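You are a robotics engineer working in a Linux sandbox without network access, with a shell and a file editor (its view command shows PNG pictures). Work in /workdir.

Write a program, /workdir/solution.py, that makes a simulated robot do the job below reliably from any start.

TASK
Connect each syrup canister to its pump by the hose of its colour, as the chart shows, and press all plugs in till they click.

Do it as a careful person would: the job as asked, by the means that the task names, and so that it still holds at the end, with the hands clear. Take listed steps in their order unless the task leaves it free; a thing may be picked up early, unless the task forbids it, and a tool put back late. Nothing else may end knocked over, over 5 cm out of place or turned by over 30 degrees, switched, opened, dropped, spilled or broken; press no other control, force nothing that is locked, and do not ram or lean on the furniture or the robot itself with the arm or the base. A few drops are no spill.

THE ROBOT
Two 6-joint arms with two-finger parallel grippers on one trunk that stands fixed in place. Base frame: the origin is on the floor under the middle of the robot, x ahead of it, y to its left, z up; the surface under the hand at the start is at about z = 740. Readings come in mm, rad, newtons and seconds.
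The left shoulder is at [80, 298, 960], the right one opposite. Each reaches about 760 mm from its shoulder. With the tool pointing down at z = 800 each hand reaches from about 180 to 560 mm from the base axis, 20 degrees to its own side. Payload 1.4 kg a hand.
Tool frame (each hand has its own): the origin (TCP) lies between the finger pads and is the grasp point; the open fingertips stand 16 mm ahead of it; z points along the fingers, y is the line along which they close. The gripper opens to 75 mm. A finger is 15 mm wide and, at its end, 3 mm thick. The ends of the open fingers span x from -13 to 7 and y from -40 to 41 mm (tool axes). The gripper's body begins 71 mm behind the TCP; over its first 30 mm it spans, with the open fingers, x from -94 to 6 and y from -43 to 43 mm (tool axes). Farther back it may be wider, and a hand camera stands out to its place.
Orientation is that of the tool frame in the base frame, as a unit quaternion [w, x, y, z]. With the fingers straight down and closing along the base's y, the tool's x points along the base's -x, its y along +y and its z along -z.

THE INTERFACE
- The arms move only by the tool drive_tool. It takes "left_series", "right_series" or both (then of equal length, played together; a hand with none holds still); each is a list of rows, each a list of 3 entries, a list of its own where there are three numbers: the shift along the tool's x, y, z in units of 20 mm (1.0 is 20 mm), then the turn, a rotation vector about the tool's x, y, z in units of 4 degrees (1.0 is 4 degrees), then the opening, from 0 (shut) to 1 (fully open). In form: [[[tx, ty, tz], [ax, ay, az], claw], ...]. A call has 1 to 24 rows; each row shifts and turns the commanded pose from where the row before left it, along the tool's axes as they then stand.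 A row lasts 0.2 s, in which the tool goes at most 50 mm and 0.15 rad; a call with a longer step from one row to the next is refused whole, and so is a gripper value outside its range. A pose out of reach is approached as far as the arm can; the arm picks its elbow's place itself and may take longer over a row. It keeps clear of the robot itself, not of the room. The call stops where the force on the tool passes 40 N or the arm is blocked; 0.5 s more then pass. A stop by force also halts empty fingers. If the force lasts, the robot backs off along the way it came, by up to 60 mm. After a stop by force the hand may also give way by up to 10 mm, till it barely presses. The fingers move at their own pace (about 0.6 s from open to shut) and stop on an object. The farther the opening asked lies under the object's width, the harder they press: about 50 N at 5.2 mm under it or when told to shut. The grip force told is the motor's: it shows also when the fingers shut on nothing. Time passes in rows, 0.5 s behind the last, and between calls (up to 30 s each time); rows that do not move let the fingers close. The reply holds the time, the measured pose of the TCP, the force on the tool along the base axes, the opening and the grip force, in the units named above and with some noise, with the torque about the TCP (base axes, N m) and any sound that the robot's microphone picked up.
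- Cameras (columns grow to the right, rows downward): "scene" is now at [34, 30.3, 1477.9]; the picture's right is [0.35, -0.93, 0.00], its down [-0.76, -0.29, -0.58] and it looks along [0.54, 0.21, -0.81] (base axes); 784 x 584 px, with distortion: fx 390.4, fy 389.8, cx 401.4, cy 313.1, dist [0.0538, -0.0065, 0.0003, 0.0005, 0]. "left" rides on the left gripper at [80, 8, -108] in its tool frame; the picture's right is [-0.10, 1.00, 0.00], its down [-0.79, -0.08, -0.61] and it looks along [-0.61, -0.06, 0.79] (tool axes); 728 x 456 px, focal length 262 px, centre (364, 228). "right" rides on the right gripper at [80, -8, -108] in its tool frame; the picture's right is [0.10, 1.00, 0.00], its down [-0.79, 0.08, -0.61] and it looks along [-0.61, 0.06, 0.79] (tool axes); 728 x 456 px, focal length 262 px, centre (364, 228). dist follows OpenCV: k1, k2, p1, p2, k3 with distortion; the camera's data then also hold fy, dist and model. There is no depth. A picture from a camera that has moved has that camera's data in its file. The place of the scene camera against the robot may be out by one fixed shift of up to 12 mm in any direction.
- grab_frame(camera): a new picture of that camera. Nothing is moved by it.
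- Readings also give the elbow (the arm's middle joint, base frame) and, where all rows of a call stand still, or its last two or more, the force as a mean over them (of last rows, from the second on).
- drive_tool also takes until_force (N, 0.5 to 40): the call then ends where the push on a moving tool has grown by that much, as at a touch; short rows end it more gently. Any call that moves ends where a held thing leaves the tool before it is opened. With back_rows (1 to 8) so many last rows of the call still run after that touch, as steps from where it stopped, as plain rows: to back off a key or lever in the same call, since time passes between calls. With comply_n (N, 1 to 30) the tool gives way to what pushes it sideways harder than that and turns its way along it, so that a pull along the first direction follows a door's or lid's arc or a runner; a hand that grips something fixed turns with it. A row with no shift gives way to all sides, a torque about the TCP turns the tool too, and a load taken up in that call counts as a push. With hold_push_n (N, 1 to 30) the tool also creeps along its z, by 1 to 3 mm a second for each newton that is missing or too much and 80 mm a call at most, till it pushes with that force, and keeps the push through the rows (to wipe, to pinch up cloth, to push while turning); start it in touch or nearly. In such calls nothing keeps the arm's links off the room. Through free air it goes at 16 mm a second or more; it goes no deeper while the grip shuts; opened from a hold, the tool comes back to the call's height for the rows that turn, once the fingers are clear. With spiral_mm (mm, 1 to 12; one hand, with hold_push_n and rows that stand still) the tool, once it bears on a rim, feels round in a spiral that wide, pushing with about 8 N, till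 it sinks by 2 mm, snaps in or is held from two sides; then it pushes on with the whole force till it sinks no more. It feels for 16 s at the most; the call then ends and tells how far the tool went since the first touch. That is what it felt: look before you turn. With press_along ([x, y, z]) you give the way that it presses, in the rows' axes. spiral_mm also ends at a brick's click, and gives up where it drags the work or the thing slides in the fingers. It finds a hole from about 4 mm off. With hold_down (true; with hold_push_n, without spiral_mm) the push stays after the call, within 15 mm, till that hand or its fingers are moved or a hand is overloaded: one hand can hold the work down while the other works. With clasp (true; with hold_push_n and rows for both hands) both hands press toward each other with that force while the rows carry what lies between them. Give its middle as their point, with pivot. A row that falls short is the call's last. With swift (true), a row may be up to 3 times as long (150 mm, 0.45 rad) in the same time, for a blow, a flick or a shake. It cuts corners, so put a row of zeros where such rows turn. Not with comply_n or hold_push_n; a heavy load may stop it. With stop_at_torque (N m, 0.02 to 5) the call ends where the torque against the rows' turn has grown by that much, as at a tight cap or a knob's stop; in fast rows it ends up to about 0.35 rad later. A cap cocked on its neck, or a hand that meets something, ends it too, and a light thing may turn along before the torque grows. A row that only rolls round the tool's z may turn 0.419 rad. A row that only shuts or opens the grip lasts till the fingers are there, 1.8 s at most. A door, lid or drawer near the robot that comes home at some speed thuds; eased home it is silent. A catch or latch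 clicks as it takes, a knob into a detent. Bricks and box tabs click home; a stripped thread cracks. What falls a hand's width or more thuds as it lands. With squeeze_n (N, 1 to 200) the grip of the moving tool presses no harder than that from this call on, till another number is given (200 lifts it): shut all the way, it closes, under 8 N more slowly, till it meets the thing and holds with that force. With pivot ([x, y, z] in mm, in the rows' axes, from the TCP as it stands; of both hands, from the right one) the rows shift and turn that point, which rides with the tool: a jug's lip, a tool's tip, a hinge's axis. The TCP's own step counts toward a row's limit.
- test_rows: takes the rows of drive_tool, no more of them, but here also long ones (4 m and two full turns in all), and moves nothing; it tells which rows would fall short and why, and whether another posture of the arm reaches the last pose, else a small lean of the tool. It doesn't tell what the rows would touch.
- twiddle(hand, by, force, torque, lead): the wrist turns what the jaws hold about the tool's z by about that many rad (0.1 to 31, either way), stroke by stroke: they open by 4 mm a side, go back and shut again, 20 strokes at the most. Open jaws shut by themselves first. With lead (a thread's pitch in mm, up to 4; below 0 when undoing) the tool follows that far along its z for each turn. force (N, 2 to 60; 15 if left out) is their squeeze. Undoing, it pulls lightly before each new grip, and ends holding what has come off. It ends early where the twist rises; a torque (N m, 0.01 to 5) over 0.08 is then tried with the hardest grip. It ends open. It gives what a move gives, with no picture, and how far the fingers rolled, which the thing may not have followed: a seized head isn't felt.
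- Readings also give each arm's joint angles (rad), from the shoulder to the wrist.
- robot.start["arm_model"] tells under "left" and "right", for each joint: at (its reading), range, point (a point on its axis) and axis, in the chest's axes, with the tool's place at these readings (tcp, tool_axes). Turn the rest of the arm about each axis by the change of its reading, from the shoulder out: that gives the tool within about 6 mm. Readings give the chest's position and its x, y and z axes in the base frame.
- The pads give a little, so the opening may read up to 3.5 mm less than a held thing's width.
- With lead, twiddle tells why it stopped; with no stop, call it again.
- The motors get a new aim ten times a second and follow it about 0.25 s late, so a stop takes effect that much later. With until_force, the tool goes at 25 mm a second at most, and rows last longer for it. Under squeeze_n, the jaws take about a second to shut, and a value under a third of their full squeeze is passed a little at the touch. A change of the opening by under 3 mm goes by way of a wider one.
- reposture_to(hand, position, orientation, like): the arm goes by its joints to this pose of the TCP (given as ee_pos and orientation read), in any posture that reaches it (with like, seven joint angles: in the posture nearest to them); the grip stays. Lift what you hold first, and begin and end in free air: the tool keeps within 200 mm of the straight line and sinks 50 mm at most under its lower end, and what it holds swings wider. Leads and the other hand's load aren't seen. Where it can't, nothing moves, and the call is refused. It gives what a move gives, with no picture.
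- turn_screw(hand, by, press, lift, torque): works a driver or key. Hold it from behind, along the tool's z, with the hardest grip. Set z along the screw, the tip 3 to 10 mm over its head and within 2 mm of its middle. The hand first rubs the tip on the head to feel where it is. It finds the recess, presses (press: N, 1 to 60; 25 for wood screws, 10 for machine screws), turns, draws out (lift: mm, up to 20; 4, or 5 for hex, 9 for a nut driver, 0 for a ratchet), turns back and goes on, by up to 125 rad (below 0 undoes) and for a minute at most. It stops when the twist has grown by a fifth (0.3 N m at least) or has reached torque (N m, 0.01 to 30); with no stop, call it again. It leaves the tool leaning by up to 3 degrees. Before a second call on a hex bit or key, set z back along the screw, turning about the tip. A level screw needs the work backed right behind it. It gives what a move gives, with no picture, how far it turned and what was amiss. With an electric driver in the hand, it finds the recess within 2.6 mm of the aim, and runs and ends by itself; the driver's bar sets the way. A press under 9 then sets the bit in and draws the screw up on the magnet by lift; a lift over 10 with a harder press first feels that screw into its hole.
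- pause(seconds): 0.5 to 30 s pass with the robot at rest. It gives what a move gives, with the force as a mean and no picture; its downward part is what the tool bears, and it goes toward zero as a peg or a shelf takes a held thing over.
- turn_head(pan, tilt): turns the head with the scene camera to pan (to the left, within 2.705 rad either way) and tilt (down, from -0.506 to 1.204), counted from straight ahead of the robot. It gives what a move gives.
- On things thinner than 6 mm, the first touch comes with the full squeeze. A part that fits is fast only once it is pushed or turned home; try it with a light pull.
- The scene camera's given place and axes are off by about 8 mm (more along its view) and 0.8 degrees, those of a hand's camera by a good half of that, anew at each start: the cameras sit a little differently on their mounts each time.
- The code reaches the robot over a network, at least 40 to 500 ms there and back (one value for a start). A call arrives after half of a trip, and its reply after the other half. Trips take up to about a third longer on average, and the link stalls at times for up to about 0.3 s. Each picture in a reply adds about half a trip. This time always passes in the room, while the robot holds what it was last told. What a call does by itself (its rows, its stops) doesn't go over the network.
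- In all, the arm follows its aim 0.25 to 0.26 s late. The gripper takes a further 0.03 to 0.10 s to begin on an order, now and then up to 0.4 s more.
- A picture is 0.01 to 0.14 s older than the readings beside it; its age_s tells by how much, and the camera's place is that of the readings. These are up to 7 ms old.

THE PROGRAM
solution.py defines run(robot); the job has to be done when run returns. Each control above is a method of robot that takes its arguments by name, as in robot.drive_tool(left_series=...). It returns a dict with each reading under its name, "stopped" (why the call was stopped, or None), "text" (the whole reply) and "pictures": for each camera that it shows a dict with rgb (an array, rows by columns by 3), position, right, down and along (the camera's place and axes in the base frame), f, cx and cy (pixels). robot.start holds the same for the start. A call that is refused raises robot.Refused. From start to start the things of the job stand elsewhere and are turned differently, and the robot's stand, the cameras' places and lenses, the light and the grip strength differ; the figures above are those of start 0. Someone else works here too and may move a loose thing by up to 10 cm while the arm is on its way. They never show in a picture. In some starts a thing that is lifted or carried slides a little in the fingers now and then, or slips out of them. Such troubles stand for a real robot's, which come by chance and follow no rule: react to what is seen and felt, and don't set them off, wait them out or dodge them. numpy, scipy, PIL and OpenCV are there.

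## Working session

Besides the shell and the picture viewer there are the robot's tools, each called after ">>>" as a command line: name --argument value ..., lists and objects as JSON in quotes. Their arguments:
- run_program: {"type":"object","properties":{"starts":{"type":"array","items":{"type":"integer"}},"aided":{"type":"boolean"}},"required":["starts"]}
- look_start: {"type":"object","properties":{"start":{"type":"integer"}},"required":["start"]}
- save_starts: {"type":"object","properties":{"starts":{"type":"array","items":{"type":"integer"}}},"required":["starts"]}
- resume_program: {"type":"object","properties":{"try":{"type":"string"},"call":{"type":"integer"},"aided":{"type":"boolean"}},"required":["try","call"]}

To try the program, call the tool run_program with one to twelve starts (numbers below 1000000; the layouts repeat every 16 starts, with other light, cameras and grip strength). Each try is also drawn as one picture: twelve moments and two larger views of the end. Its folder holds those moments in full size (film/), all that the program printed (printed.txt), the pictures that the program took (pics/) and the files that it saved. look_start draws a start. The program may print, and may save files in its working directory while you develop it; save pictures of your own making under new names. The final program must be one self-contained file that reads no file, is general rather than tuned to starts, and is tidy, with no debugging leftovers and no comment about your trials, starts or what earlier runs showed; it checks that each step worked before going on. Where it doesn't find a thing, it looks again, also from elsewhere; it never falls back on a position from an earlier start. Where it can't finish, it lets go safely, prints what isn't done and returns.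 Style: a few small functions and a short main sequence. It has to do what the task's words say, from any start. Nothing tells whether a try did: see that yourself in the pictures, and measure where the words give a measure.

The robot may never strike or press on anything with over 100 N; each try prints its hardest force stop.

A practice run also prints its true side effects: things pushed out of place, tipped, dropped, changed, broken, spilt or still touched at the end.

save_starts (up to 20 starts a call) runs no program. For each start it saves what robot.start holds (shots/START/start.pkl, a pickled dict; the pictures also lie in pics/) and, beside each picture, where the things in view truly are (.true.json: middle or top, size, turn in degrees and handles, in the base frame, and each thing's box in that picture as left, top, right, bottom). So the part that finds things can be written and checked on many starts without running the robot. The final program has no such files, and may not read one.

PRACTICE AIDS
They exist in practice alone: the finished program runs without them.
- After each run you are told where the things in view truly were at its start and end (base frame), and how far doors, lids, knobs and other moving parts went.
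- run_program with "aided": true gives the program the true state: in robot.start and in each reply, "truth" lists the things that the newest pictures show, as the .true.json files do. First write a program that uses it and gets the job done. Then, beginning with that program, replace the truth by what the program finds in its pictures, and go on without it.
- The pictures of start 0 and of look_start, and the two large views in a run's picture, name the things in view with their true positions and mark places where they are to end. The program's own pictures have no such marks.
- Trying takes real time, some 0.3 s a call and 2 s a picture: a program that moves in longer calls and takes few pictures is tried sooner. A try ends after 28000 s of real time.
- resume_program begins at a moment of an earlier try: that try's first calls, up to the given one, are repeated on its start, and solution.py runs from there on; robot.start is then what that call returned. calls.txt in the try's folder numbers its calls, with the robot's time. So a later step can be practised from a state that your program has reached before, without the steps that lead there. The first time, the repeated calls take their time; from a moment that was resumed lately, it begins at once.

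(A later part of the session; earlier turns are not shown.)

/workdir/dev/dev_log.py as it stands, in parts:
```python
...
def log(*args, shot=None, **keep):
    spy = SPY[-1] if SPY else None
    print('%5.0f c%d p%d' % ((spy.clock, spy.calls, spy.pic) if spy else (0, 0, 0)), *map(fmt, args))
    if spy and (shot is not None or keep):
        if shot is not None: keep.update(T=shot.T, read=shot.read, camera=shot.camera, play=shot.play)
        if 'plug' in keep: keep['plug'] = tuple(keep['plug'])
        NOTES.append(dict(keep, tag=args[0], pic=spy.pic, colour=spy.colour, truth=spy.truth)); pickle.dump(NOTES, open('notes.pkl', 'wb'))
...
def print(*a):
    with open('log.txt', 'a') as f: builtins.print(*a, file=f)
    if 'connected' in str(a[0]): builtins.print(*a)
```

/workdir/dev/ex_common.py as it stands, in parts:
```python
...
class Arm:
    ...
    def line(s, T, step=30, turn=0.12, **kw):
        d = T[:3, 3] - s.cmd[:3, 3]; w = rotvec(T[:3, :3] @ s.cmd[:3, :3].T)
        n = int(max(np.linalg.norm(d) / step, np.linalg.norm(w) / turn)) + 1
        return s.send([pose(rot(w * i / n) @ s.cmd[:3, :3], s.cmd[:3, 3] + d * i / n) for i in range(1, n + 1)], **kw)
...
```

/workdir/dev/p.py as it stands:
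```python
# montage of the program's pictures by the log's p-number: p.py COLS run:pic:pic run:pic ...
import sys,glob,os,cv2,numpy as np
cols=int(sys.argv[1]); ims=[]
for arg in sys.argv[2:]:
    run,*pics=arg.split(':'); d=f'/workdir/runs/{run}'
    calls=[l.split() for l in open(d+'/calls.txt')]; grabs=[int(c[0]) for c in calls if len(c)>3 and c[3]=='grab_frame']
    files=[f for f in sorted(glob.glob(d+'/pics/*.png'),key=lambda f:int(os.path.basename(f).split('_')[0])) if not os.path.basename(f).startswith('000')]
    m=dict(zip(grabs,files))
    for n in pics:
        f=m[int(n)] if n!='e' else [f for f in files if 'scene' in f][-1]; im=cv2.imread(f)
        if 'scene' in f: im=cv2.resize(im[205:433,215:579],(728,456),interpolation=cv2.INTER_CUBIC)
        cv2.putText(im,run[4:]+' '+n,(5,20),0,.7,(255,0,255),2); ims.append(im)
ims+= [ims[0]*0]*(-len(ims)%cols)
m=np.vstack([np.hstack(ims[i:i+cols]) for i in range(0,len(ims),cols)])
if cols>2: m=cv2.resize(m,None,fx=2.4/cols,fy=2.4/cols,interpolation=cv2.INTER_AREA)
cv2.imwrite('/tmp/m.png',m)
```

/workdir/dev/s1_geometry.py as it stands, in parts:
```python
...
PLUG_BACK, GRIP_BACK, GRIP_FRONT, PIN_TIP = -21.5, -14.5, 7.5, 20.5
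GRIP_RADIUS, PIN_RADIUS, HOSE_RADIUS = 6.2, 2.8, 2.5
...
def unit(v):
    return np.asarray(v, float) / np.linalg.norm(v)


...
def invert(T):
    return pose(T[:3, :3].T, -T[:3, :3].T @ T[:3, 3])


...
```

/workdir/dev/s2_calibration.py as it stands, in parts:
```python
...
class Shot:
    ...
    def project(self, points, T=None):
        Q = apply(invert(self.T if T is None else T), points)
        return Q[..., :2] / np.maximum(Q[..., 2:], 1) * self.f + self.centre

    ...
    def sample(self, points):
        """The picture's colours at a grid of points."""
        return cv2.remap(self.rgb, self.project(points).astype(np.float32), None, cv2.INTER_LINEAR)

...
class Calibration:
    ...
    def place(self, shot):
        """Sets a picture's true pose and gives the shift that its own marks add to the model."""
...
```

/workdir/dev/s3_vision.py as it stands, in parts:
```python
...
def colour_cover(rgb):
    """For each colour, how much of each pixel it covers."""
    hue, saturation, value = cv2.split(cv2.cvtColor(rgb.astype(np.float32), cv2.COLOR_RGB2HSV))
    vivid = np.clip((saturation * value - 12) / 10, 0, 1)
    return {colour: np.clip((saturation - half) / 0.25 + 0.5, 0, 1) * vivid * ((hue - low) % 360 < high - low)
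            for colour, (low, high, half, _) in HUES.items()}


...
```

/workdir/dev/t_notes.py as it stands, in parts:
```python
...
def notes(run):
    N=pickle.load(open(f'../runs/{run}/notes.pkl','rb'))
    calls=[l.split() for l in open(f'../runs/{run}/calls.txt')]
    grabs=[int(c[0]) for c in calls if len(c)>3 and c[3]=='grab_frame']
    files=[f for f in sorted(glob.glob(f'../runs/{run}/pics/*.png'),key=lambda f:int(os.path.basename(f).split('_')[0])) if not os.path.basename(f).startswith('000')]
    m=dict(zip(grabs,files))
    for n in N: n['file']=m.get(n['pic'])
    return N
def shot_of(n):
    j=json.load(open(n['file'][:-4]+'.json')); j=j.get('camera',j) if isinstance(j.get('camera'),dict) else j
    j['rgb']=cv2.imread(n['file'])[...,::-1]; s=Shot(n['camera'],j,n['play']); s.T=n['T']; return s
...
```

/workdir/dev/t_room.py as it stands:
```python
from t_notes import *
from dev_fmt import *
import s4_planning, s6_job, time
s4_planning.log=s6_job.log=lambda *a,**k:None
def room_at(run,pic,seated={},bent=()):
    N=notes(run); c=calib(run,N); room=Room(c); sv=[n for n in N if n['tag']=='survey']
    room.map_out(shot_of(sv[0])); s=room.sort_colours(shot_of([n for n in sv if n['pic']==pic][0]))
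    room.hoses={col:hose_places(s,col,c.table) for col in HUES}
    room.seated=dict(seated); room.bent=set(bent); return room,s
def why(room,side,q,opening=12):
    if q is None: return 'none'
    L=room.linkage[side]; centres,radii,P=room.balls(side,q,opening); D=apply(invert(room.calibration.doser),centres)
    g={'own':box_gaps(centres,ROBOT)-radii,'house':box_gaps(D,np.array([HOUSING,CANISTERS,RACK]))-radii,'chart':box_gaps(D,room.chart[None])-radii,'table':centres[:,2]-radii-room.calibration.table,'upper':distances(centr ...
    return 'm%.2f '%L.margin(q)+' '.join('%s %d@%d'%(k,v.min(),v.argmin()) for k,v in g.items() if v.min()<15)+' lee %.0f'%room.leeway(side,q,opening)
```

View /tmp/m.png

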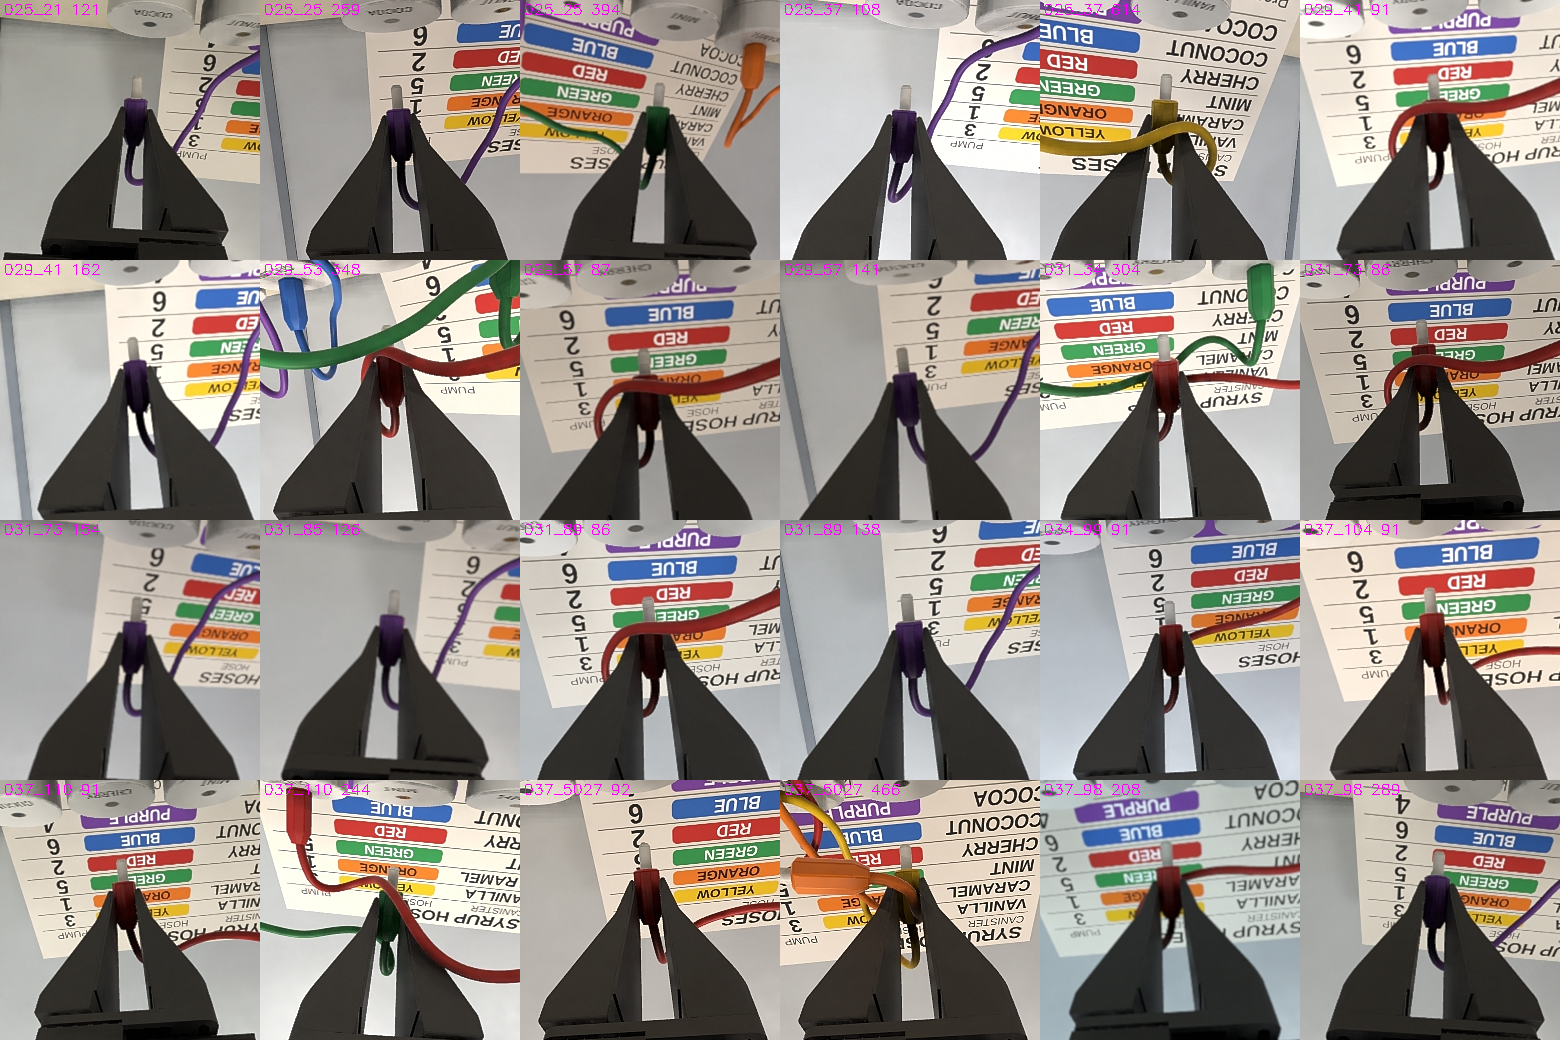

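```bash
cd /workdir/dev; cat > t_stow.py <<'E'
from t_room import *
import glob,os,sys,re
def covering(shot, place):
    pin, eye = place[:3, 2], shot.T[:3, 3] - place[:3, 3]
    out = unit(eye - pin * (eye @ pin))
    along, aside = np.mgrid[GRIP_BACK:GRIP_FRONT:1, -5:5.1:1]
    pts = place[:3, 3] + GRIP_RADIUS * out + along[..., None] * pin + aside[..., None] * np.cross(pin, out)
    return {c: v.mean() for c, v in colour_cover(shot.sample(pts)).items()}
R=[]
for d in sorted(glob.glob('../runs/03[0-7]_*')+glob.glob('../runs/02[5-9]_*')):
    run=os.path.basename(d)
    try: N=notes(run)
    except Exception as e: continue
    L=open(d+'/log.txt').read().split('\n')
    for n in N:
        if n['tag']=='hover' and n['file']:
            s=shot_of(n); place=s.T@invert(n['read'])@n['tool']@n['held']
            sv=[l for l in L if ' survey ' in l and int(l.split(' p')[1].split()[0])<n['pic']]
            seated=sv[-1] if sv else ''
            for c,v in covering(s,place).items():
                if c!=n['colour']: R.append((v,run,n['pic'],n['colour'],c,c in seated))
print(len(R)//5)
for r in sorted(R)[::-1][:25]: print('%.2f'%r[0],*r[1:])
E
grep -n "GRIP_BACK\b" s1_geometry.py s2_calibration.py | head -3; sed -n '/^class Shot/,/^class /p' s1_geometry.py | head -70; timeout 500 python3 t_stow.py
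```

```text
s1_geometry.py:25:PLUG_BACK, GRIP_BACK, GRIP_FRONT, PIN_TIP = -21.5, -14.5, 7.5, 20.5
351
0.50 025_start37 64 purple green False
0.49 025_start25 100 red yellow False
0.36 034_start103 327 red green True
0.33 037_start110 244 green orange False
0.33 025_start25 394 green red False
0.30 025_start21 208 orange yellow False
0.30 037_start110 359 orange red True
0.30 029_start69 340 orange red False
0.29 029_start57 321 green red True
0.28 037_start110 330 orange yellow True
0.28 029_start41 231 green red True
0.27 025_start21 62 purple green False
0.26 025_start25 231 purple green False
0.25 029_start53 153 orange red False
0.25 029_start69 462 yellow red True
0.25 037_start5027 466 yellow orange False
0.25 031_start89 497 orange yellow True
0.24 029_start53 552 yellow red True
0.24 037_start104 147 blue orange False
0.23 037_start106 340 orange red True
0.23 037_start111 322 green red True
0.23 034_start102 268 orange yellow True
0.23 029_start53 281 green red False
0.23 031_start73 472 blue green True
0.23 037_start108 273 green orange False
```

```bash
cd /workdir; sed -n '224,248p;361,378p' runs/037_start5027/log.txt | cut -c1-200; sed -n 300,350p dev/s6_job.py; python3 dev/p.py 2 037_start5027:335:383:579:324 >/dev/null
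```

```text
  757 c353 p353 candidate orange Plug([344.  325.7 782.5] yaw 102 dip -1 q 0.64) None 0.0 0
  809 c371 p369 UNPLUG orange 0 -109 Plan(direct left a55 cost 1.7 g 0.0 open 26 roll 0 s 0.0 goal [394. 415.] dir -9) 1.0
  822 c377 p369 gripped 12.3
          !! drive_tool None ['heard: pop']
  823 c378 p369 pull 0 23.4298971924095 12.2 [1.7, -0.2, -1.1]
  834 c381 p369 landing 0 [-122.    1.  272.] 3.8
  837 c383 p383 hover [14  4] [ 0.68 -0.3   0.87] -1.75
  840 c385 p383 probe [2. 0.] [ 2.6  -0.05 -8.91]
  843 c386 p383 press 5 [ 7.05 -2.41  1.41] [-3.4, 0.5, 7.5] False
  846 c388 p383 probe [-1.03  1.45] [-0.87  3.34 -7.98]
  848 c389 p383 press 5 [ 0.32 -1.89  6.98] [-1.9, -1.2, 7.8] False
  850 c390 p383 press 9 [ 1.18 -1.97 10.13] [-4.6, -1.4, 14.5] False
  851 c391 p383 press 11 [ 1.22 -2.96 10.52] [-6.9, -0.9, 15.5] False
  852 c392 p383 press 13 [ 1.66 -2.73 10.71] [-8.3, 2.1, 15.6] False
  852 c393 p383 press 16 [ 1.99 -2.48 11.1 ] [-9.9, 0.9, 17.4] False
  854 c394 p383 press 19 [ 2.46 -2.23 11.39] [-12.5, 1.0, 19.0] False
  862 c401 p383 regrip [ 2.25 -0.19  6.17] 12.5
  864 c402 p383 press 9 [ 4.38 -2.81  8.39] [-5.7, -1.2, 14.3] False
  865 c403 p383 press 11 [ 5.14 -2.26  8.92] [-6.5, 1.1, 15.7] False
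  866 c404 p383 press 13 [ 6.43 -2.11  9.4 ] [-11.0, 0.2, 17.6] False
  867 c405 p383 press 16 [ 6.76 -1.89  9.6 ] [-10.6, 1.0, 18.0] False
the plug does not click
  871 c408 p383 pull 0 23.082765946641985 12.0 [0.1, -0.3, -1.9]
  872 c409 p383 landing 0 [122. -49. 290.] 7.5
the orange plug is laid down again
 1162 c550 p550 survey {1: 'red', 9: 'red', 3: 'purple', 11: 'purple', 2: 'yellow', 6: 'yellow', 4: 'green', 8: 'green', 5: 'blue'} set()
 1216 c568 p566 UNPLUG blue 5 104 Plan(direct left a55 cost 3.4 g 0.0 open 26 roll 0 s 0.0 goal [397. 135.] dir 1) -9.0
 1229 c573 p566 gripped 12.2
          !! drive_tool None ['heard: pop']
 1230 c574 p566 pull 0 22.971822070967505 12.0 [0.4, -0.6, -1.4]
 1241 c577 p566 landing 0 [-123.   -1.  273.] 3.9
 1245 c579 p579 hover [] [-0. -0.  0.] 1.0
 1248 c581 p579 probe [2. 0.] [ 1.56  1.22 -8.12]
 1251 c582 p579 press 5 [4.6  1.05 2.61] [-3.7, 0.0, 8.8] False
 1252 c583 p579 press 9 [7.37 1.67 3.14] [-6.8, 2.2, 16.6] False
 1255 c585 p579 probe [-1.22 -1.  ] [-1.01 -0.33 -7.7 ]
 1258 c586 p579 press 5 [ 0.49 -1.21  3.42] [-5.8, 1.2, 12.0] False
 1259 c587 p579 press 9 [ 2.48 -0.63  3.6 ] [-8.1, 3.0, 17.9] False
 1260 c588 p579 press 9 [ 8.35 -0.63  3.88] [-7.1, 1.8, 16.6] False
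the plug does not click
 1264 c591 p579 pull 0 22.475374837588333 12.0 [0.1, -0.2, -2.0]
 1265 c592 p579 landing 0 [ 49. 122. 290.] 12.0
the blue plug is laid down again
        """The posture with the pin's tip at a place."""
        return self.arm.solve(self.place @ pose(np.eye(3), [*spot, depth - PIN_LENGTH]) @ invert(self.held))

    def where(self):
        """The place of the pin's tip; the links bend under the push."""
        bend = self.arm.calibration.x[Calibration.SAG[self.arm.side]] * STIFFNESS * self.give
        tool = self.arm.linkage.tool(self.arm.q - bend)
        return apply(invert(self.place) @ tool @ self.held, PIN_LENGTH * UP)

    def press(self, spot, depths, force, lag=0.0):
        """Moves the pin through the depths, and leans on it at the last."""
        postures = [self.posture(spot, depth) for depth in depths]
        self.give = self.arm.linkage.give(postures[-1], self.held, force)
        aims = [q - self.arm.error(q) + lag for q in postures]
        try:
            self.arm.drive(aims[:-1] + [aims[-1] + self.give], 6 if len(depths) > 1 else 15)
        except Trouble:
            if not self.clicked:
                raise
        log('press', force, self.where(), self.arm.reply[self.arm.side + '_ft_force'], self.clicked)  #dev
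        check_grip(self.arm)

    @property
    def clicked(self):
        return self.arm.heard.rfind("snap") > self.arm.heard.rfind("pop")

    @property
    def tipped(self):
        """Whether the hand has wandered since the pin went in, as it does when the plug turns over in the fingers."""
        return np.linalg.norm(self.where()[:2] - self.entry) > 4.8

    def probe(self, spot):
        """Whether the pin goes in at a spot. It comes down slowly, so that the joints lag evenly."""
        arm, (*here, depth) = self.arm, self.where()
        self.give = np.zeros(6)
        arm.follow([self.posture(here, min(depth, -12)), self.posture(spot, -19)], 15)
        arm.follow([self.posture(spot, -7)], 5)
        log('probe', spot, self.where())  #dev
        self.press(spot, (2, 9), 5, arm.aim - arm.reading)
        self.entry = self.where()[:2]
        if 2.2 < self.where()[2] < 5.5 and not self.clicked:
            self.press(self.entry, [12], 9)
        return self.clicked or self.where()[2] > 3.4

    def find(self):
        """Probes where the socket most likely is, given where the pin has met the rim so far. A rim that is met too
        early tells that the plug sticks out farther than was seen."""
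        chance, drift, self.arm.heard = self.CHANCE, np.zeros(2), ""
        for _ in range(20):
            spot = self.SPOTS[(np.exp(-(distances(self.SPOTS, self.SPOTS) / self.FUNNEL) ** 4) @ chance).argmax()]
            if self.probe(spot - drift):
```

View /tmp/m.png

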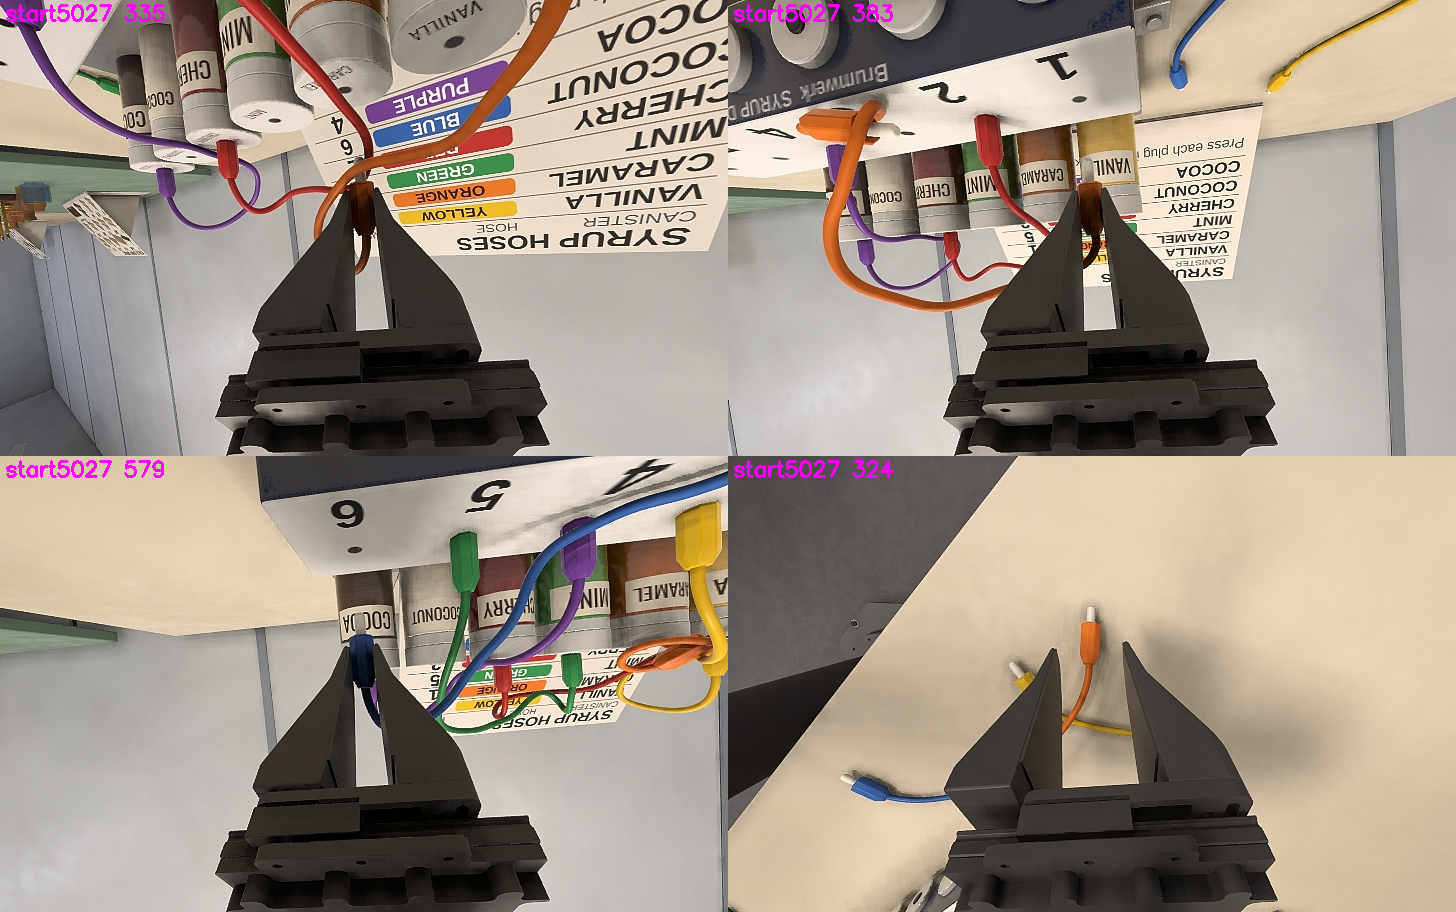

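```bash
cd /workdir; python3 - <<'E'
import glob,re,os,collections
P=[];U=[]
for d in sorted(glob.glob('runs/02[5-9]_*')+glob.glob('runs/03*')):
    if not os.path.exists(d+'/log.txt'): continue
    L=open(d+'/log.txt').read().split('\n')
    for i,l in enumerate(L):
        if ' hover ' in l:
            try: f=float(l.split()[-1])
            except: continue
            out='?';pr=0;first=None;early=0;rg=0
            for m in L[i+1:]:
                if ' probe ' in m: pr+=1
                if ' regrip ' in m: rg+=1
                if ' press 5 ' in m:
                    v=[float(x) for x in re.search(r'\[(.*?)\]',m).group(1).split()]
                    first=first or v
                if 'SEATED' in m: out='OK';break
                if ' survey ' in m or 'does not' in m: out=m[:40];break
            prev=[m for m in L[max(0,i-12):i] if 'UNPLUG' in m or 'CHOSEN' in m or 'gripped' in m]
            redo=bool(prev) and 'CHOSEN' not in prev[-1]
            P.append((f,os.path.basename(d),l.split()[2],out,pr,rg,first,redo))
print(len(P), collections.Counter(round(p[0]) for p in P))
for p in sorted(P)[::-1][:22]: print(p)
print()
for p in sorted(P)[:6]: print(p)
print('redo')
for p in P:
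    if p[-1]: print(p)
print('fails')
for p in P:
    if p[3]!='OK' and not p[-1]: print(p)
E
```

```text
354 Counter({0: 129, 2: 59, 1: 55, -1: 54, -2: 15, 3: 11, 4: 9, -4: 4, 5: 4, 6: 4, 7: 3, 10: 2, -3: 2, -7: 1, -6: 1, 8: 1})
(10.0, '031_start73', 'p505', 'OK', 1, 2, [1.63, -0.49, 8.27], False)
(9.75, '037_start5027', 'p335', 'the plug does not click', 1, 0, [-0.36, 2.61, 9.89], False)
(8.5, '037_start98', 'p407', 'OK', 5, 0, [2.25, 2.08, 1.35], False)
(7.25, '034_start100', 'p94', 'OK', 1, 1, [-0.38, 0.72, 11.76], False)
(7.25, '029_start69', 'p241', 'OK', 1, 0, [1.25, 0.02, 12.58], False)
(7.0, '031_start73', 'p472', 'the plug does not click', 1, 0, [1.24, -2.1, 7.52], False)
(6.5, '031_start73', 'p273', 'OK', 6, 0, [3.48, -1.55, 1.25], False)
(6.25, '031_start73', 'p86', 'OK', 5, 0, [4.99, 0.91, 0.62], False)
(5.5, '034_start97', 'p90', 'OK', 1, 0, [0.02, 0.21, 11.92], False)
(5.5, '034_start100', 'p197', 'OK', 2, 0, [5.32, 0.08, 1.26], False)
(5.25, '031_start85', 'p446', 'OK', 1, 0, [2.01, 0.39, 10.51], False)
(5.25, '029_start41', 'p231', 'OK', 1, 1, [1.59, -1.83, 8.26], False)
(5.0, '037_start111', 'p229', 'OK', 1, 0, [3.65, -0.69, 8.05], False)
(4.75, '029_start53', 'p281', 'OK', 1, 1, [1.79, -0.79, 10.32], False)
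(4.5, '037_start106', 'p185', 'OK', 1, 0, [0.91, 0.05, 7.79], False)
(4.25, '033_start34', 'p137', 'OK', 1, 0, [-0.19, 3.39, 11.21], False)
(4.25, '025_start25', 'p64', 'OK', 1, 0, [3.41, 0.43, 7.68], False)
(4.0, '031_start89', 'p392', 'OK', 1, 0, [-0.48, 0.65, 8.42], False)
(4.0, '025_start21', 'p482', 'OK', 2, 1, [2.2, -1.21, 0.69], False)
(3.75, '037_start111', 'p322', 'the plug does not click', 1, 0, [2.12, 0.9, 4.72], False)
(3.75, '025_start37', 'p64', 'OK', 5, 0, [2.71, -2.43, 0.85], False)
(3.5, '037_start108', 'p177', 'OK', 1, 0, [1.38, -1.12, 7.24], False)

(-6.75, '029_start41', 'p875', 'OK', 7, 1, [5.53, -1.04, 0.27], False)
(-6.0, '034_start100', 'p470', 'OK', 4, 0, [2.7, -0.67, 2.43], False)
(-4.0, '025_start25', 'p420', 'OK', 2, 0, [2.91, 2.0, 1.79], False)
(-4.0, '029_start57', 'p404', 'OK', 2, 0, [4.4, -0.29, 0.95], True)
(-3.75, '031_start85', 'p320', 'OK', 1, 1, [1.22, 0.99, 7.1], False)
(-3.5, '031_start89', 'p497', 'OK', 2, 0, [4.83, -0.83, 0.01], False)
redo
(-1.0, '025_start21', 'p267', 'OK', 1, 0, [0.23, 0.03, 7.41], True)
(0.0, '025_start21', 'p304', 'OK', 1, 0, [1.32, 0.36, 7.98], True)
(0.25, '025_start21', 'p353', 'OK', 1, 0, [1.31, 0.47, 7.98], True)
(0.0, '025_start21', 'p383', 'OK', 1, 0, [2.74, -0.96, 7.59], True)
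(-0.75, '025_start21', 'p642', 'OK', 2, 0, [4.06, 0.19, 0.25], True)
(-0.75, '025_start21', 'p693', 'OK', 1, 0, [1.9, -0.41, 7.5], True)
(0.25, '025_start21', 'p795', 'OK', 1, 0, [2.36, 0.58, 7.92], True)
(-0.5, '025_start25', 'p100', 'OK', 2, 0, [3.66, -1.27, -1.12], True)
(0.25, '025_start25', 'p136', 'OK', 1, 0, [1.02, 0.12, 8.23], True)
(0.0, '025_start25', 'p455', 'OK', 1, 0, [0.63, 0.47, 8.27], True)
(-1.75, '025_start37', 'p299', 'OK', 2, 0, [3.72, 0.66, -0.17], True)
(-1.0, '025_start37', 'p333', 'OK', 2, 0, [6.5, 0.44, 0.76], True)
(-1.0, '025_start37', 'p383', 'OK', 1, 0, [2.36, 1.03, 6.97], True)
(0.0, '025_start37', 'p418', 'OK', 2, 0, [4.27, 0.13, 1.43], True)
(0.25, '025_start37', 'p577', 'OK', 2, 0, [6.48, 0.39, 1.06], True)
(-1.75, '025_start37', 'p745', 'OK', 1, 0, [0.17, -0.11, 7.04], True)
(0.75, '025_start37', 'p779', 'OK', 1, 0, [1.75, 0.24, 8.66], True)
(-0.25, '028_start21', 'p37', 'OK', 1, 0, [2.58, -0.84, 7.69], True)
(-0.75, '029_start41', 'p454', 'the pin does not find the socket', 20, 0, [-5.34, 5.87, -3.65], True)
(-1.0, '029_start41', 'p531', 'OK', 2, 0, [4.08, -2.14, -0.09], True)
(0.25, '029_start41', 'p573', 'OK', 1, 0, [0.62, -0.85, 7.5], True)
(-0.25, '029_start53', 'p423', 'OK', 1, 0, [2.05, 1.74, 7.16], True)
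(1.25, '029_start53', 'p467', " 1081 c480 p480 survey {5: 'blue', 10: '", 1, 0, None, True)
(-4.0, '029_start57', 'p404', 'OK', 2, 0, [4.4, -0.29, 0.95], True)
(-0.25, '031_start89', 'p282', 'OK', 5, 0, [2.01, -1.15, 1.84], True)
(-0.25, '031_start89', 'p334', 'OK', 1, 0, [1.32, -1.19, 8.07], True)
(0.0, '033_start34', 'p109', 'OK', 1, 0, [2.46, -1.02, 7.98], True)
(-0.5, '034_start103', 'p436', 'OK', 2, 0, [5.72, -0.38, 0.49], True)
(-0.75, '037_start5027', 'p298', 'OK', 2, 0, [7.02, 1.73, 0.91], True)
(-1.75, '037_start5027', 'p383', 'the plug does not click', 2, 1, [7.05, -2.41, 1.41], True)
(1.0, '037_start5027', 'p579', 'the plug does not click', 2, 0, [4.6, 1.05, 2.61], True)
(-0.5, '037_start5027', 'p714', 'OK', 1, 0, [0.91, -1.79, 7.56], True)
fails
(3.5, '025_start21', 'p445', 'the plug does not click', 3, 0, [3.63, 0.71, 1.78], False)
(1.75, '025_start25', 'p558', " 1218 c574 p574 survey {3: 'purple', 11:", 1, 0, [2.9, -0.94, 5.31], False)
(0.0, '029_start41', 'p295', 'the plug does not click', 3, 0, [16.96, -9.05, -11.34], False)
(-0.75, '029_start41', 'p689', 'the pin does not find the socket', 20, 0, [15.67, -6.04, -15.26], False)
(0.0, '029_start41', 'p776', 'the plug does not click', 1, 3, [-4.39, 2.76, 17.54], False)
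(3.0, '029_start57', 'p189', "  425 c206 p206 survey {1: 'red', 9: 're", 2, 0, [3.96, -0.5, -0.3], False)
(0.25, '029_start57', 'p376', "  823 c394 p394 survey {1: 'red', 9: 're", 1, 0, [2.16, -0.16, 5.89], False)
(7.0, '031_start73', 'p472', 'the plug does not click', 1, 0, [1.24, -2.1, 7.52], False)
(0.0, '034_start102', 'p268', 'the plug does not click', 1, 0, [2.14, -0.71, 5.93], False)
(3.75, '037_start111', 'p322', 'the plug does not click', 1, 0, [2.12, 0.9, 4.72], False)
(9.75, '037_start5027', 'p335', 'the plug does not click', 1, 0, [-0.36, 2.61, 9.89], False)
```

```bash
cd /workdir/dev; cat > t_near3.py <<'E'
from t_room import *
cases=[('031_start73',505),('037_start5027',335),('037_start98',407),('034_start100',94),('029_start69',241),('031_start73',472),('031_start73',273),('031_start73',86),('034_start97',90),('034_start100',197),('031_start85',446),('029_start41',231),('037_start111',229),('029_start53',281),('037_start106',185),('025_start25',64),('031_start89',392),('025_start21',482),('037_start111',322),('025_start37',64),('037_start108',177),('029_start41',875),('034_start100',470),('029_start57',404)]
T=[]
for run,p in cases:
    n=[n for n in notes(run) if n['pic']==p and n['tag']=='hover'][0]
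    s=shot_of(n); place=s.T@invert(n['read'])@n['tool']@n['held']
    pin, eye = place[:3, 2], s.T[:3, 3] - place[:3, 3]
    px=s.project(place[:3, 3] + GRIP_RADIUS * unit(eye - pin * (eye @ pin)) + GRIP_FRONT*pin)
    im=cv2.resize(cv2.imread(n['file'])[135:265,299:429],None,fx=2,fy=2,interpolation=cv2.INTER_CUBIC); 
    x,y=((px-[299,135])*2).astype(int); cv2.line(im,(x-30,y),(x-18,y),(255,255,0),2); cv2.line(im,(x+30,y),(x+18,y),(255,255,0),2)
    cv2.putText(im,f'{run[:3]}_{run[9:]} {p} {n["colour"]}',(3,250),0,0.5,(255,0,255),1); T.append(im)
cv2.imwrite('/tmp/m.png',np.vstack([np.hstack(T[i:i+6]) for i in range(0,24,6)]))
E
python3 t_near3.py
```

```text
(no output)
```

View /tmp/m.png

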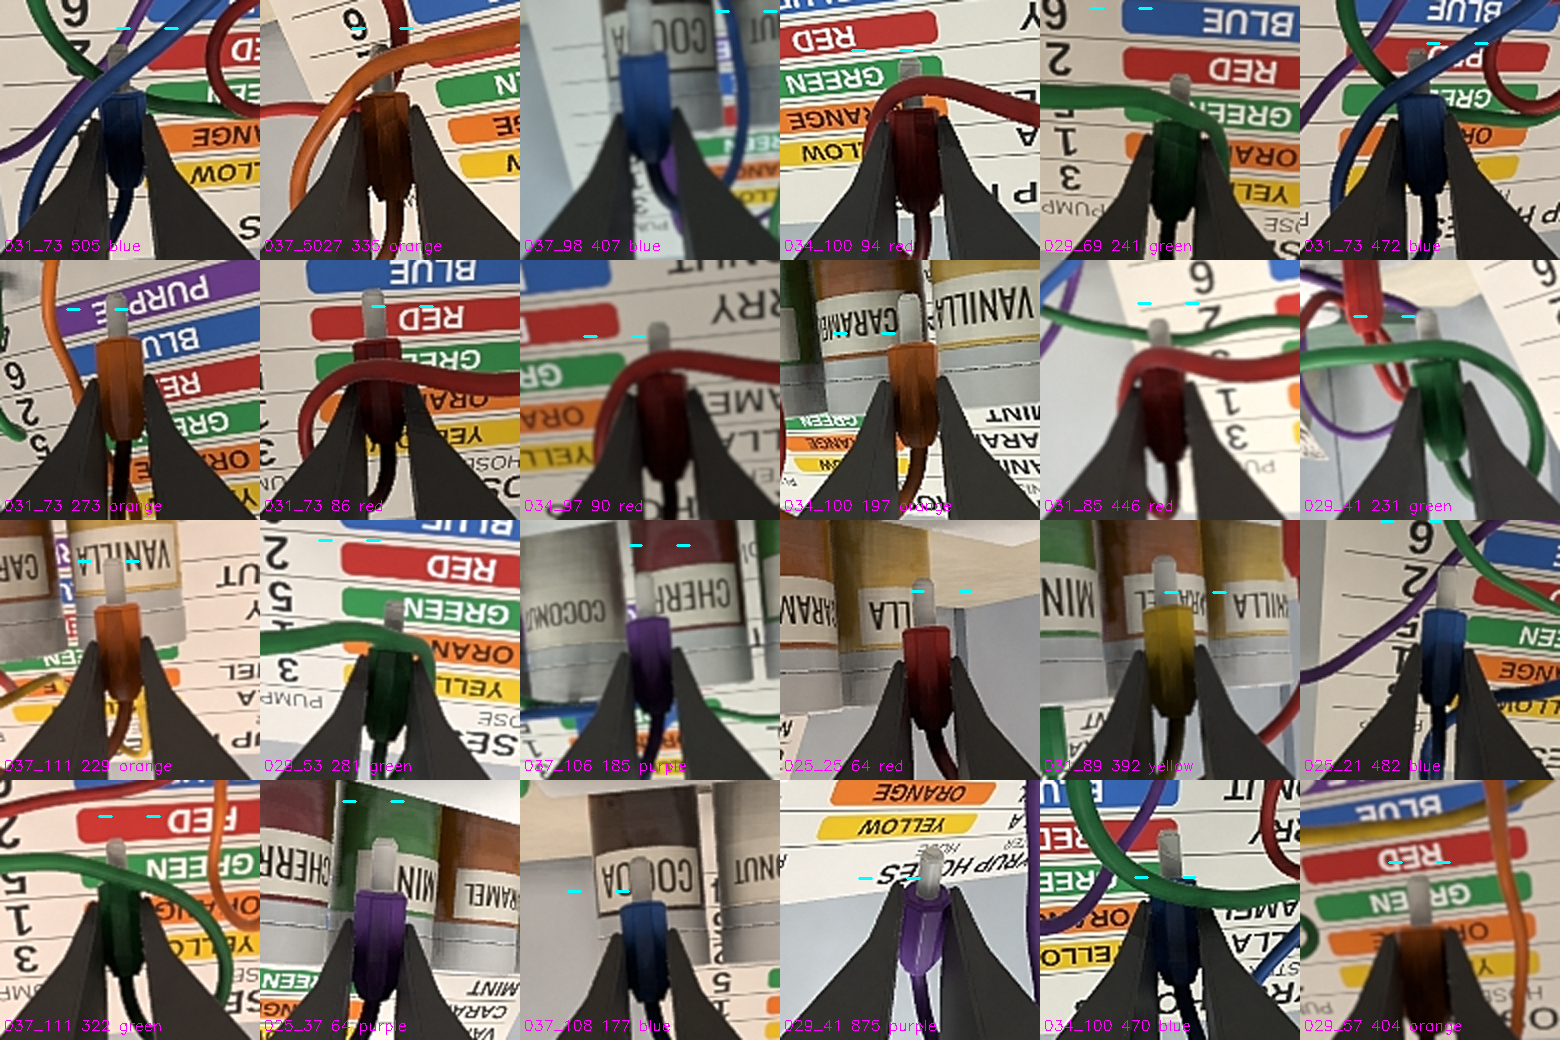

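```bash
cd /workdir/dev; grep -n "correction" s*.py; sed -n '/^class Shot/,$p' s2_calibration.py | head -60; sed -n '/def place/,/def /p' s2_calibration.py; cat s5_arm.py
```

```text
s2_calibration.py:237:        shot.correction = shot.T @ invert(T)
s4_planning.py:57:        self.shunned, self.corrections = {side: [] for side in SIDES}, {colour: [] for colour in HUES}
s6_job.py:154:            room.corrections[colour].append((expected, None))
s6_job.py:173:    room.corrections[colour].append((expected, plug))
s6_job.py:293:        farther = protrusion(shot, colour, shot.correction @ arm.tool @ plan.goal.held)
s6_job.py:296:        self.place = invert(shot.correction) @ pose(plan.goal.place[:3, :3], arm.room.socket(socket) + GRIP_FRONT * UP)
s6_job.py:503:                planner, corrections = self.planner(colour), self.room.corrections[colour][::-1]
s6_job.py:505:                    plug = next((better for at, better in corrections if np.linalg.norm(at - plug.centre) < 15), plug)
s6_job.py:529:        room.loose_ends, room.corrections[self.colour] = {}, []
s6_job.py:614:        self.room.corrections[self.colour] = []
class Shot:
    """A picture without distortion. Its camera truly stands at T, and is read to stand at read."""

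    def __init__(self, camera, picture, play=0.0):
        self.camera, self.play = camera, play
        self.rgb, self.f = np.ascontiguousarray(picture["rgb"]), picture["f"]
        self.centre = np.array([picture["cx"], picture["cy"]])
        if "dist" in picture:
            K = np.array([[self.f, 0, self.centre[0]], [0, self.f, self.centre[1]], [0, 0, 1]])
            lens = K * [1, picture["fy"] / self.f, 1]
            self.rgb = cv2.undistort(self.rgb, lens, np.array(picture["dist"], float), None, K)
        self.read = pose_from_axes([picture[k] for k in ("right", "down", "along")], picture["position"])
        self.T = self.read
        self.marks, self.pixels = [], np.zeros((0, 2))
        self.colours = None

    def project(self, points, T=None):
        Q = apply(invert(self.T if T is None else T), points)
        return Q[..., :2] / np.maximum(Q[..., 2:], 1) * self.f + self.centre

    def rays(self, pixels):
        """The lines of sight, scaled to a depth of 1 mm."""
        flat = (np.asarray(pixels) - self.centre) / self.f
        return flat @ self.T[:3, :2].T + self.T[:3, 2]

    def depth_at(self, pixels, z):
        """The depth at which the lines of sight come down to the height z."""
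        return (self.T[2, 3] - z) / np.maximum(-self.rays(pixels)[..., 2], 1e-6)

    def on_plane(self, pixels, z):
        return self.T[:3, 3] + self.rays(pixels) * self.depth_at(pixels, z)[..., None]

    def sample(self, points):
        """The picture's colours at a grid of points."""
        return cv2.remap(self.rgb, self.project(points).astype(np.float32), None, cv2.INTER_LINEAR)

    def inside(self, pixels, border=4):
        return np.all((pixels > border) & (pixels < np.array(self.rgb.shape[1::-1]) - border), axis=-1)

    def sensitivity(self, points, T):
        """How the pixels of points change as the camera at T shifts and turns about the base axes."""
        arms = points - T[:3, 3]
        Q = arms @ T[:3, :3]
        rows = (T[:3, :2].T - (Q[:, :2] / Q[:, 2:])[:, :, None] * T[:3, 2]) * (self.f / Q[:, 2])[:, None, None]
        return np.concatenate([-rows, np.cross(rows, arms[:, None])], axis=2)


def nudged(T, twist):
    return pose(turn(twist[3:]) @ T[:3, :3], T[:3, 3] + twist[:3])


def distances(a, b):
    return np.linalg.norm(a[:, None] - b[None], axis=-1)


def dark_spots(shot):
    """The middles of small dark patches on a light ground; from as far as the scene camera they may be faint."""
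    grey = cv2.GaussianBlur(shot.rgb.astype(np.float32).mean(2), (0, 0), 0.6)
    ground = cv2.morphologyEx(grey, cv2.MORPH_CLOSE, cv2.getStructuringElement(cv2.MORPH_ELLIPSE, (27, 27)))
    dark, spots = 1 - grey / np.maximum(ground, 1), np.full((1, 2), -1e4)
    def place(self, shot):
        """Sets a picture's true pose and gives the shift that its own marks add to the model."""
        T, _ = self.camera(shot.camera, shot.read, shot.play)
        shot.T = T
        if len(shot.marks):
            S, J, e = self.misfit(shot, T)
            shot.T = nudged(T, self.SHAKE @ J.T @ np.linalg.solve(S, e))
        shot.correction = shot.T @ invert(T)

    def learn(self, shot):
from s4_planning import *

# ---------------------------------------------------------------- moving an arm

class Arm:
    """One arm. Postures are true joint angles; aims and readings are those that its motors know."""

    def __init__(self, robot, side, room):
        self.robot, self.side, self.room = robot, side, room
        self.linkage, self.calibration = room.linkage[side], room.calibration
        self.play, self.heard, self.claw = 0.0, "", 75.0
        self.note(robot.start)
        self.aim = self.reading

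    def note(self, reply):
        self.reply, self.opening = reply, reply[self.side + "_opening"]
        R = Rotation.from_quat(np.roll(reply[self.side + "_orientation"], -1)).as_matrix()
        self.reading = self.linkage.solve(pose(R, reply[self.side + "_ee_pos"]))
        heard = "".join(line for line in reply["text"].splitlines() if line.startswith("heard"))
        self.heard += heard
        if "pop" in heard:
            self.room.unsure.update(list(self.room.seated)[-1:])

    def error(self, q):
        return self.calibration.joint_error(self.side, q, self.play)

    @property
    def q(self):
        return self.reading + self.error(self.reading)

    @property
    def tool(self):
        return self.linkage.tool(self.q)

    def solve(self, tool):
        q = self.linkage.solve(tool)
        if self.linkage.margin(q) < -0.05:
            raise Trouble(f"the {self.side} arm cannot reach that pose")
        return q

    def drive(self, aims, pace=40.0):
        """Leads the motors through aims, with rows of at most pace mm."""
        aims = np.array([self.aim, *aims])
        steps = np.array([gap(self.linkage.tool(a), self.linkage.tool(b)) + (abs(a - b).max(),) for a, b in zip(aims, aims[1:])])
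        effort = np.cumsum(np.r_[0, (steps / [pace, 0.125, 0.18]).max(1) + 1e-6])
        ticks = np.linspace(0, effort[-1], int(effort[-1]) + 2)
        aims = np.column_stack([np.interp(ticks, effort, column) for column in aims.T])
        for first in range(0, len(aims) - 1, 24):
            self.send(aims[first:first + 25])

    def send(self, aims):
        poses = [self.linkage.tool(q) for q in aims]
        moves = [invert(A) @ B for A, B in zip(poses, poses[1:])]
        rows = [[list(D[:3, 3] / 20), list(np.degrees(turn_vector(D[:3, :3])) / 4), self.claw / 75] for D in moves]
        try:
            self.note(self.robot.drive_tool(**{self.side + "_series": rows}))
        except self.robot.Refused as refusal:
            raise Trouble(f"a move of the {self.side} arm was refused: {refusal}")
        swing = [d for d in aims[-1, 0] - aims[:, 0] if abs(d) > 0.004]
        self.aim, self.play = aims[-1], -np.radians(0.1) * np.sign(swing[-1]) if swing else self.play
        amiss = [line for line in self.reply["text"].splitlines() if "out of reach" in line or "leant on" in line]
        if self.reply["stopped"] or amiss:
            self.give_up(f"the {self.side} arm was stopped: {self.reply['stopped'] or amiss[0]}")

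    def give_up(self, reason):
        """Makes the pose that the arm has got to its commanded one, shuns it from now on, and reports the trouble."""
        self.aim, reply = self.reading, self.reply
        self.room.shunned[self.side].append(self.q)
        try:
            self.note(self.robot.reposture_to(hand=self.side, position=reply[self.side + "_ee_pos"],
                                              orientation=reply[self.side + "_orientation"], like=reply[self.side + "_joint angles"]))
        except self.robot.Refused:
            pass
        raise Trouble(reason)

    def follow(self, path, pace=40.0):
        """Moves through postures in free air."""
        if path is None:
            raise Trouble(f"the {self.side} arm finds no free way")
        self.drive([q - self.error(q) for q in path], pace)
        miss, twist = gap(self.tool, self.linkage.tool(path[-1]))
        if miss > 22 or twist > 0.15:
            log('SHORT', self.reading, self.aim, self.reply[self.side + '_ft_force'], self.reply[self.side + '_joint angles'])  #dev
            self.give_up(f"the {self.side} arm fell {miss:.0f} mm short")

    def travel(self, q, claw):
        """Goes to a posture. The fingers narrow first, for the robot keeps clear of itself by the opening that it has."""
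        self.grip(min(claw, self.claw))
        self.claw = claw
        self.follow(self.room.route(self.side, self.q, q, min(claw, 50)))

    def shift(self, *steps, pace=15.0):
        """Moves the hand by one shift after the other, turning it only where the wrist's range demands that."""
        path, key = [self.q], self.linkage.key(self.q)
        for step in steps:
            for part in np.linspace(0, 1, int(np.linalg.norm(step) / 20) + 2)[1:]:
                q = self.linkage.reach(path[-1], key + np.r_[part * step, 0, 0, 0])
                path += [q] if self.linkage.margin(q) > 0 else []
            key[:3] += step
        self.follow(path, pace)

    def settle(self, q, point):
        """Works against the joints' friction till a point of the tool is where it would be in the posture q."""
        for _ in range(4):
            if np.linalg.norm(self.linkage.jacobian(q, point) @ (q - self.q)) > 0.9:
                self.drive([self.aim + np.clip(q - self.q, -0.03, 0.03)])

    def grip(self, claw):
        if claw != self.claw:
            self.claw = claw
            self.drive([self.aim])

    def squeeze(self, force):
        self.note(self.robot.drive_tool(**{self.side + "_series": 3 * [[[0, 0, 0], [0, 0, 0], 0]]}, squeeze_n=force))

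    def look(self):
        shot = Shot(self.side, self.robot.grab_frame(camera=self.side)["pictures"][self.side], self.play)
        self.calibration.place(shot)
        return shot

    def way_back(self, tool):
        """The shift that draws the hand back along its fingers, from under the hoses, as far as there is room."""
        shifts = [-length * tool[:3, 2] for length in (80, 50, 25)]
        return next((s for s in shifts if self.room.strain(self.side, self.linkage.solve(shifted(tool, s)), 26) < np.inf), 15 * UP)

    def back_off(self):
        self.grip(max(self.claw, 26))
        self.shift(self.way_back(self.tool), 35 * UP)

    def park(self):
        """Lets go, and takes the hand back, up and aside, out of the scene camera's view."""
        out = 1 if self.side == "left" else -1
        q = self.solve(frame(-UP, [0, -out, 0], [110, 560 * out, 1010]))
        for move in 4 * [self.back_off, lambda: self.travel(q, self.claw)]:
            try:
                if abs(q - self.q).max() > 0.1:
                    move()
            except Trouble as trouble:
                print(trouble)
```

```bash
cd /workdir/dev; sed -n '/^class Calibration/,$p' s2_calibration.py | head -75; sed -n '/def learn_fingertips/,$p' s2_calibration.py
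```

```text
class Calibration:
    """Fits the doser's pose, the errors of the joints and those of the camera mounts to all pictures."""

    MOUNT = {"scene": slice(4, 10), "left": slice(10, 16), "right": slice(28, 34)}
    OFFSET = {"left": slice(16, 22), "right": slice(34, 40)}
    SAG = {"left": slice(22, 28), "right": slice(40, 46)}
    SHAKE = np.diag([0.3] * 3 + [0.001] * 3) ** 2
    PIXEL = 0.2
    FINGERTIPS = np.array([[5.0, -39.0, 15.0], [5.0, 39.0, 15.0]])

    def __init__(self, start):
        self.linkage = {s: Linkage(start, s) for s in SIDES}
        self.mount = {s: invert(self.linkage[s].tool0) @ Shot(s, start["pictures"][s]).read for s in SIDES}
        arm = np.r_[np.zeros(12), np.radians([0, 0.04, 0.14, 0.25, 0.5, 0])]
        arm_spread = np.r_[3, 3, 7, [0.008] * 3, [0.03] * 6, np.radians([0.01, 0.04, 0.08, 0.2, 0.4, 0.3])]
        self.prior = np.r_[1e3, 0, NOMINAL_TABLE + DOSER_HEIGHT, np.zeros(7), arm, arm]
        self.spread = np.r_[25, 25, 5, 0.05, 10, 10, 15, [0.014] * 3, arm_spread, arm_spread]
        self.x, self.covariance = self.prior.copy(), np.diag(self.spread ** 2)
        self.shots, self.fingertips, self.covered = [], {}, []

    def begin(self, doser):
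        self.prior[:4] = np.r_[doser[:3, 3], turn_vector(doser[:3, :3])[2]]
        self.x, self.covariance, self.shots = self.prior.copy(), np.diag(self.spread ** 2), []

    @property
    def doser(self):
        return pose(turn(self.x[3] * UP), self.x[:3])

    @property
    def table(self):
        return self.x[2] - DOSER_HEIGHT

    def joint_error(self, side, q, play=0.0):
        """What the joints truly have more than they read."""
        weight = self.linkage[side].weight(q)
        slack = np.radians([0, 0, 0, 0.09, 0.13, 0]) * np.tanh(weight / 0.1) + np.r_[play, np.zeros(5)]
        return self.x[self.OFFSET[side]] + self.x[self.SAG[side]] * weight + slack

    def mounted(self, camera, T):
        error = self.x[self.MOUNT[camera]]
        return T @ pose(turn(error[3:]), error[:3])

    def camera(self, name, read, play=0.0):
        """A camera's true pose, and how it moves against the doser with each fitted figure."""
        G = np.zeros((6, len(self.x)))
        if name == "scene":
            T = self.mounted(name, read)
        else:
            linkage = self.linkage[name]
            q = linkage.solve(read @ invert(self.mount[name]))
            tool, P, A = linkage.chain(q + self.joint_error(name, q, play))
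            T = self.mounted(name, tool @ self.mount[name])
            G[:, self.OFFSET[name]] = np.vstack([np.cross(A, T[:3, 3] - P).T, A.T])
            G[:, self.SAG[name]] = G[:, self.OFFSET[name]] * linkage.weight(q)
        G[:, self.MOUNT[name]] = np.kron(np.eye(2), T[:3, :3])
        G[:3, :3], G[:, 3] = -np.eye(3), -np.r_[np.cross(UP, T[:3, 3] - self.x[:3]), UP]
        return T, G

    def facing(self, T):
        """The uncovered marks that a camera at T faces."""
        sight = T[:3, 3] - apply(self.doser, MARKS)
        length = np.linalg.norm(sight, axis=1)
        steep = (sight * (MARK_NORMALS @ self.doser[:3, :3].T)).sum(1) > 0.17 * length
        return np.setdiff1d(np.nonzero(steep & (sight @ T[:3, 2] < -0.45 * length))[0], self.covered)

    def match(self, shot):
        """Tells which dark spot is which mark: each likely pair is grown by the next likeliest, and the best set wins."""
        T, G = self.camera(shot.camera, shot.read, shot.play)
        marks, spots = self.facing(T), dark_spots(shot)
        points, prior = apply(self.doser, MARKS[marks]), G @ self.covariance @ G.T + 4 * self.SHAKE

        def surprise(twist, C):
            J = shot.sensitivity(points, nudged(T, twist))
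            miss = spots[None] - shot.project(points, nudged(T, twist))[:, None]
            S = J @ C @ J.transpose(0, 2, 1) + 0.25 * np.eye(2)
    def learn_fingertips(self, side, shots):
        expected = shots[0].project(self.FINGERTIPS, self.mount[side])
        self.fingertips[side] = shots[0], fingertip_pixels(shots, expected)
        self.refit()
```

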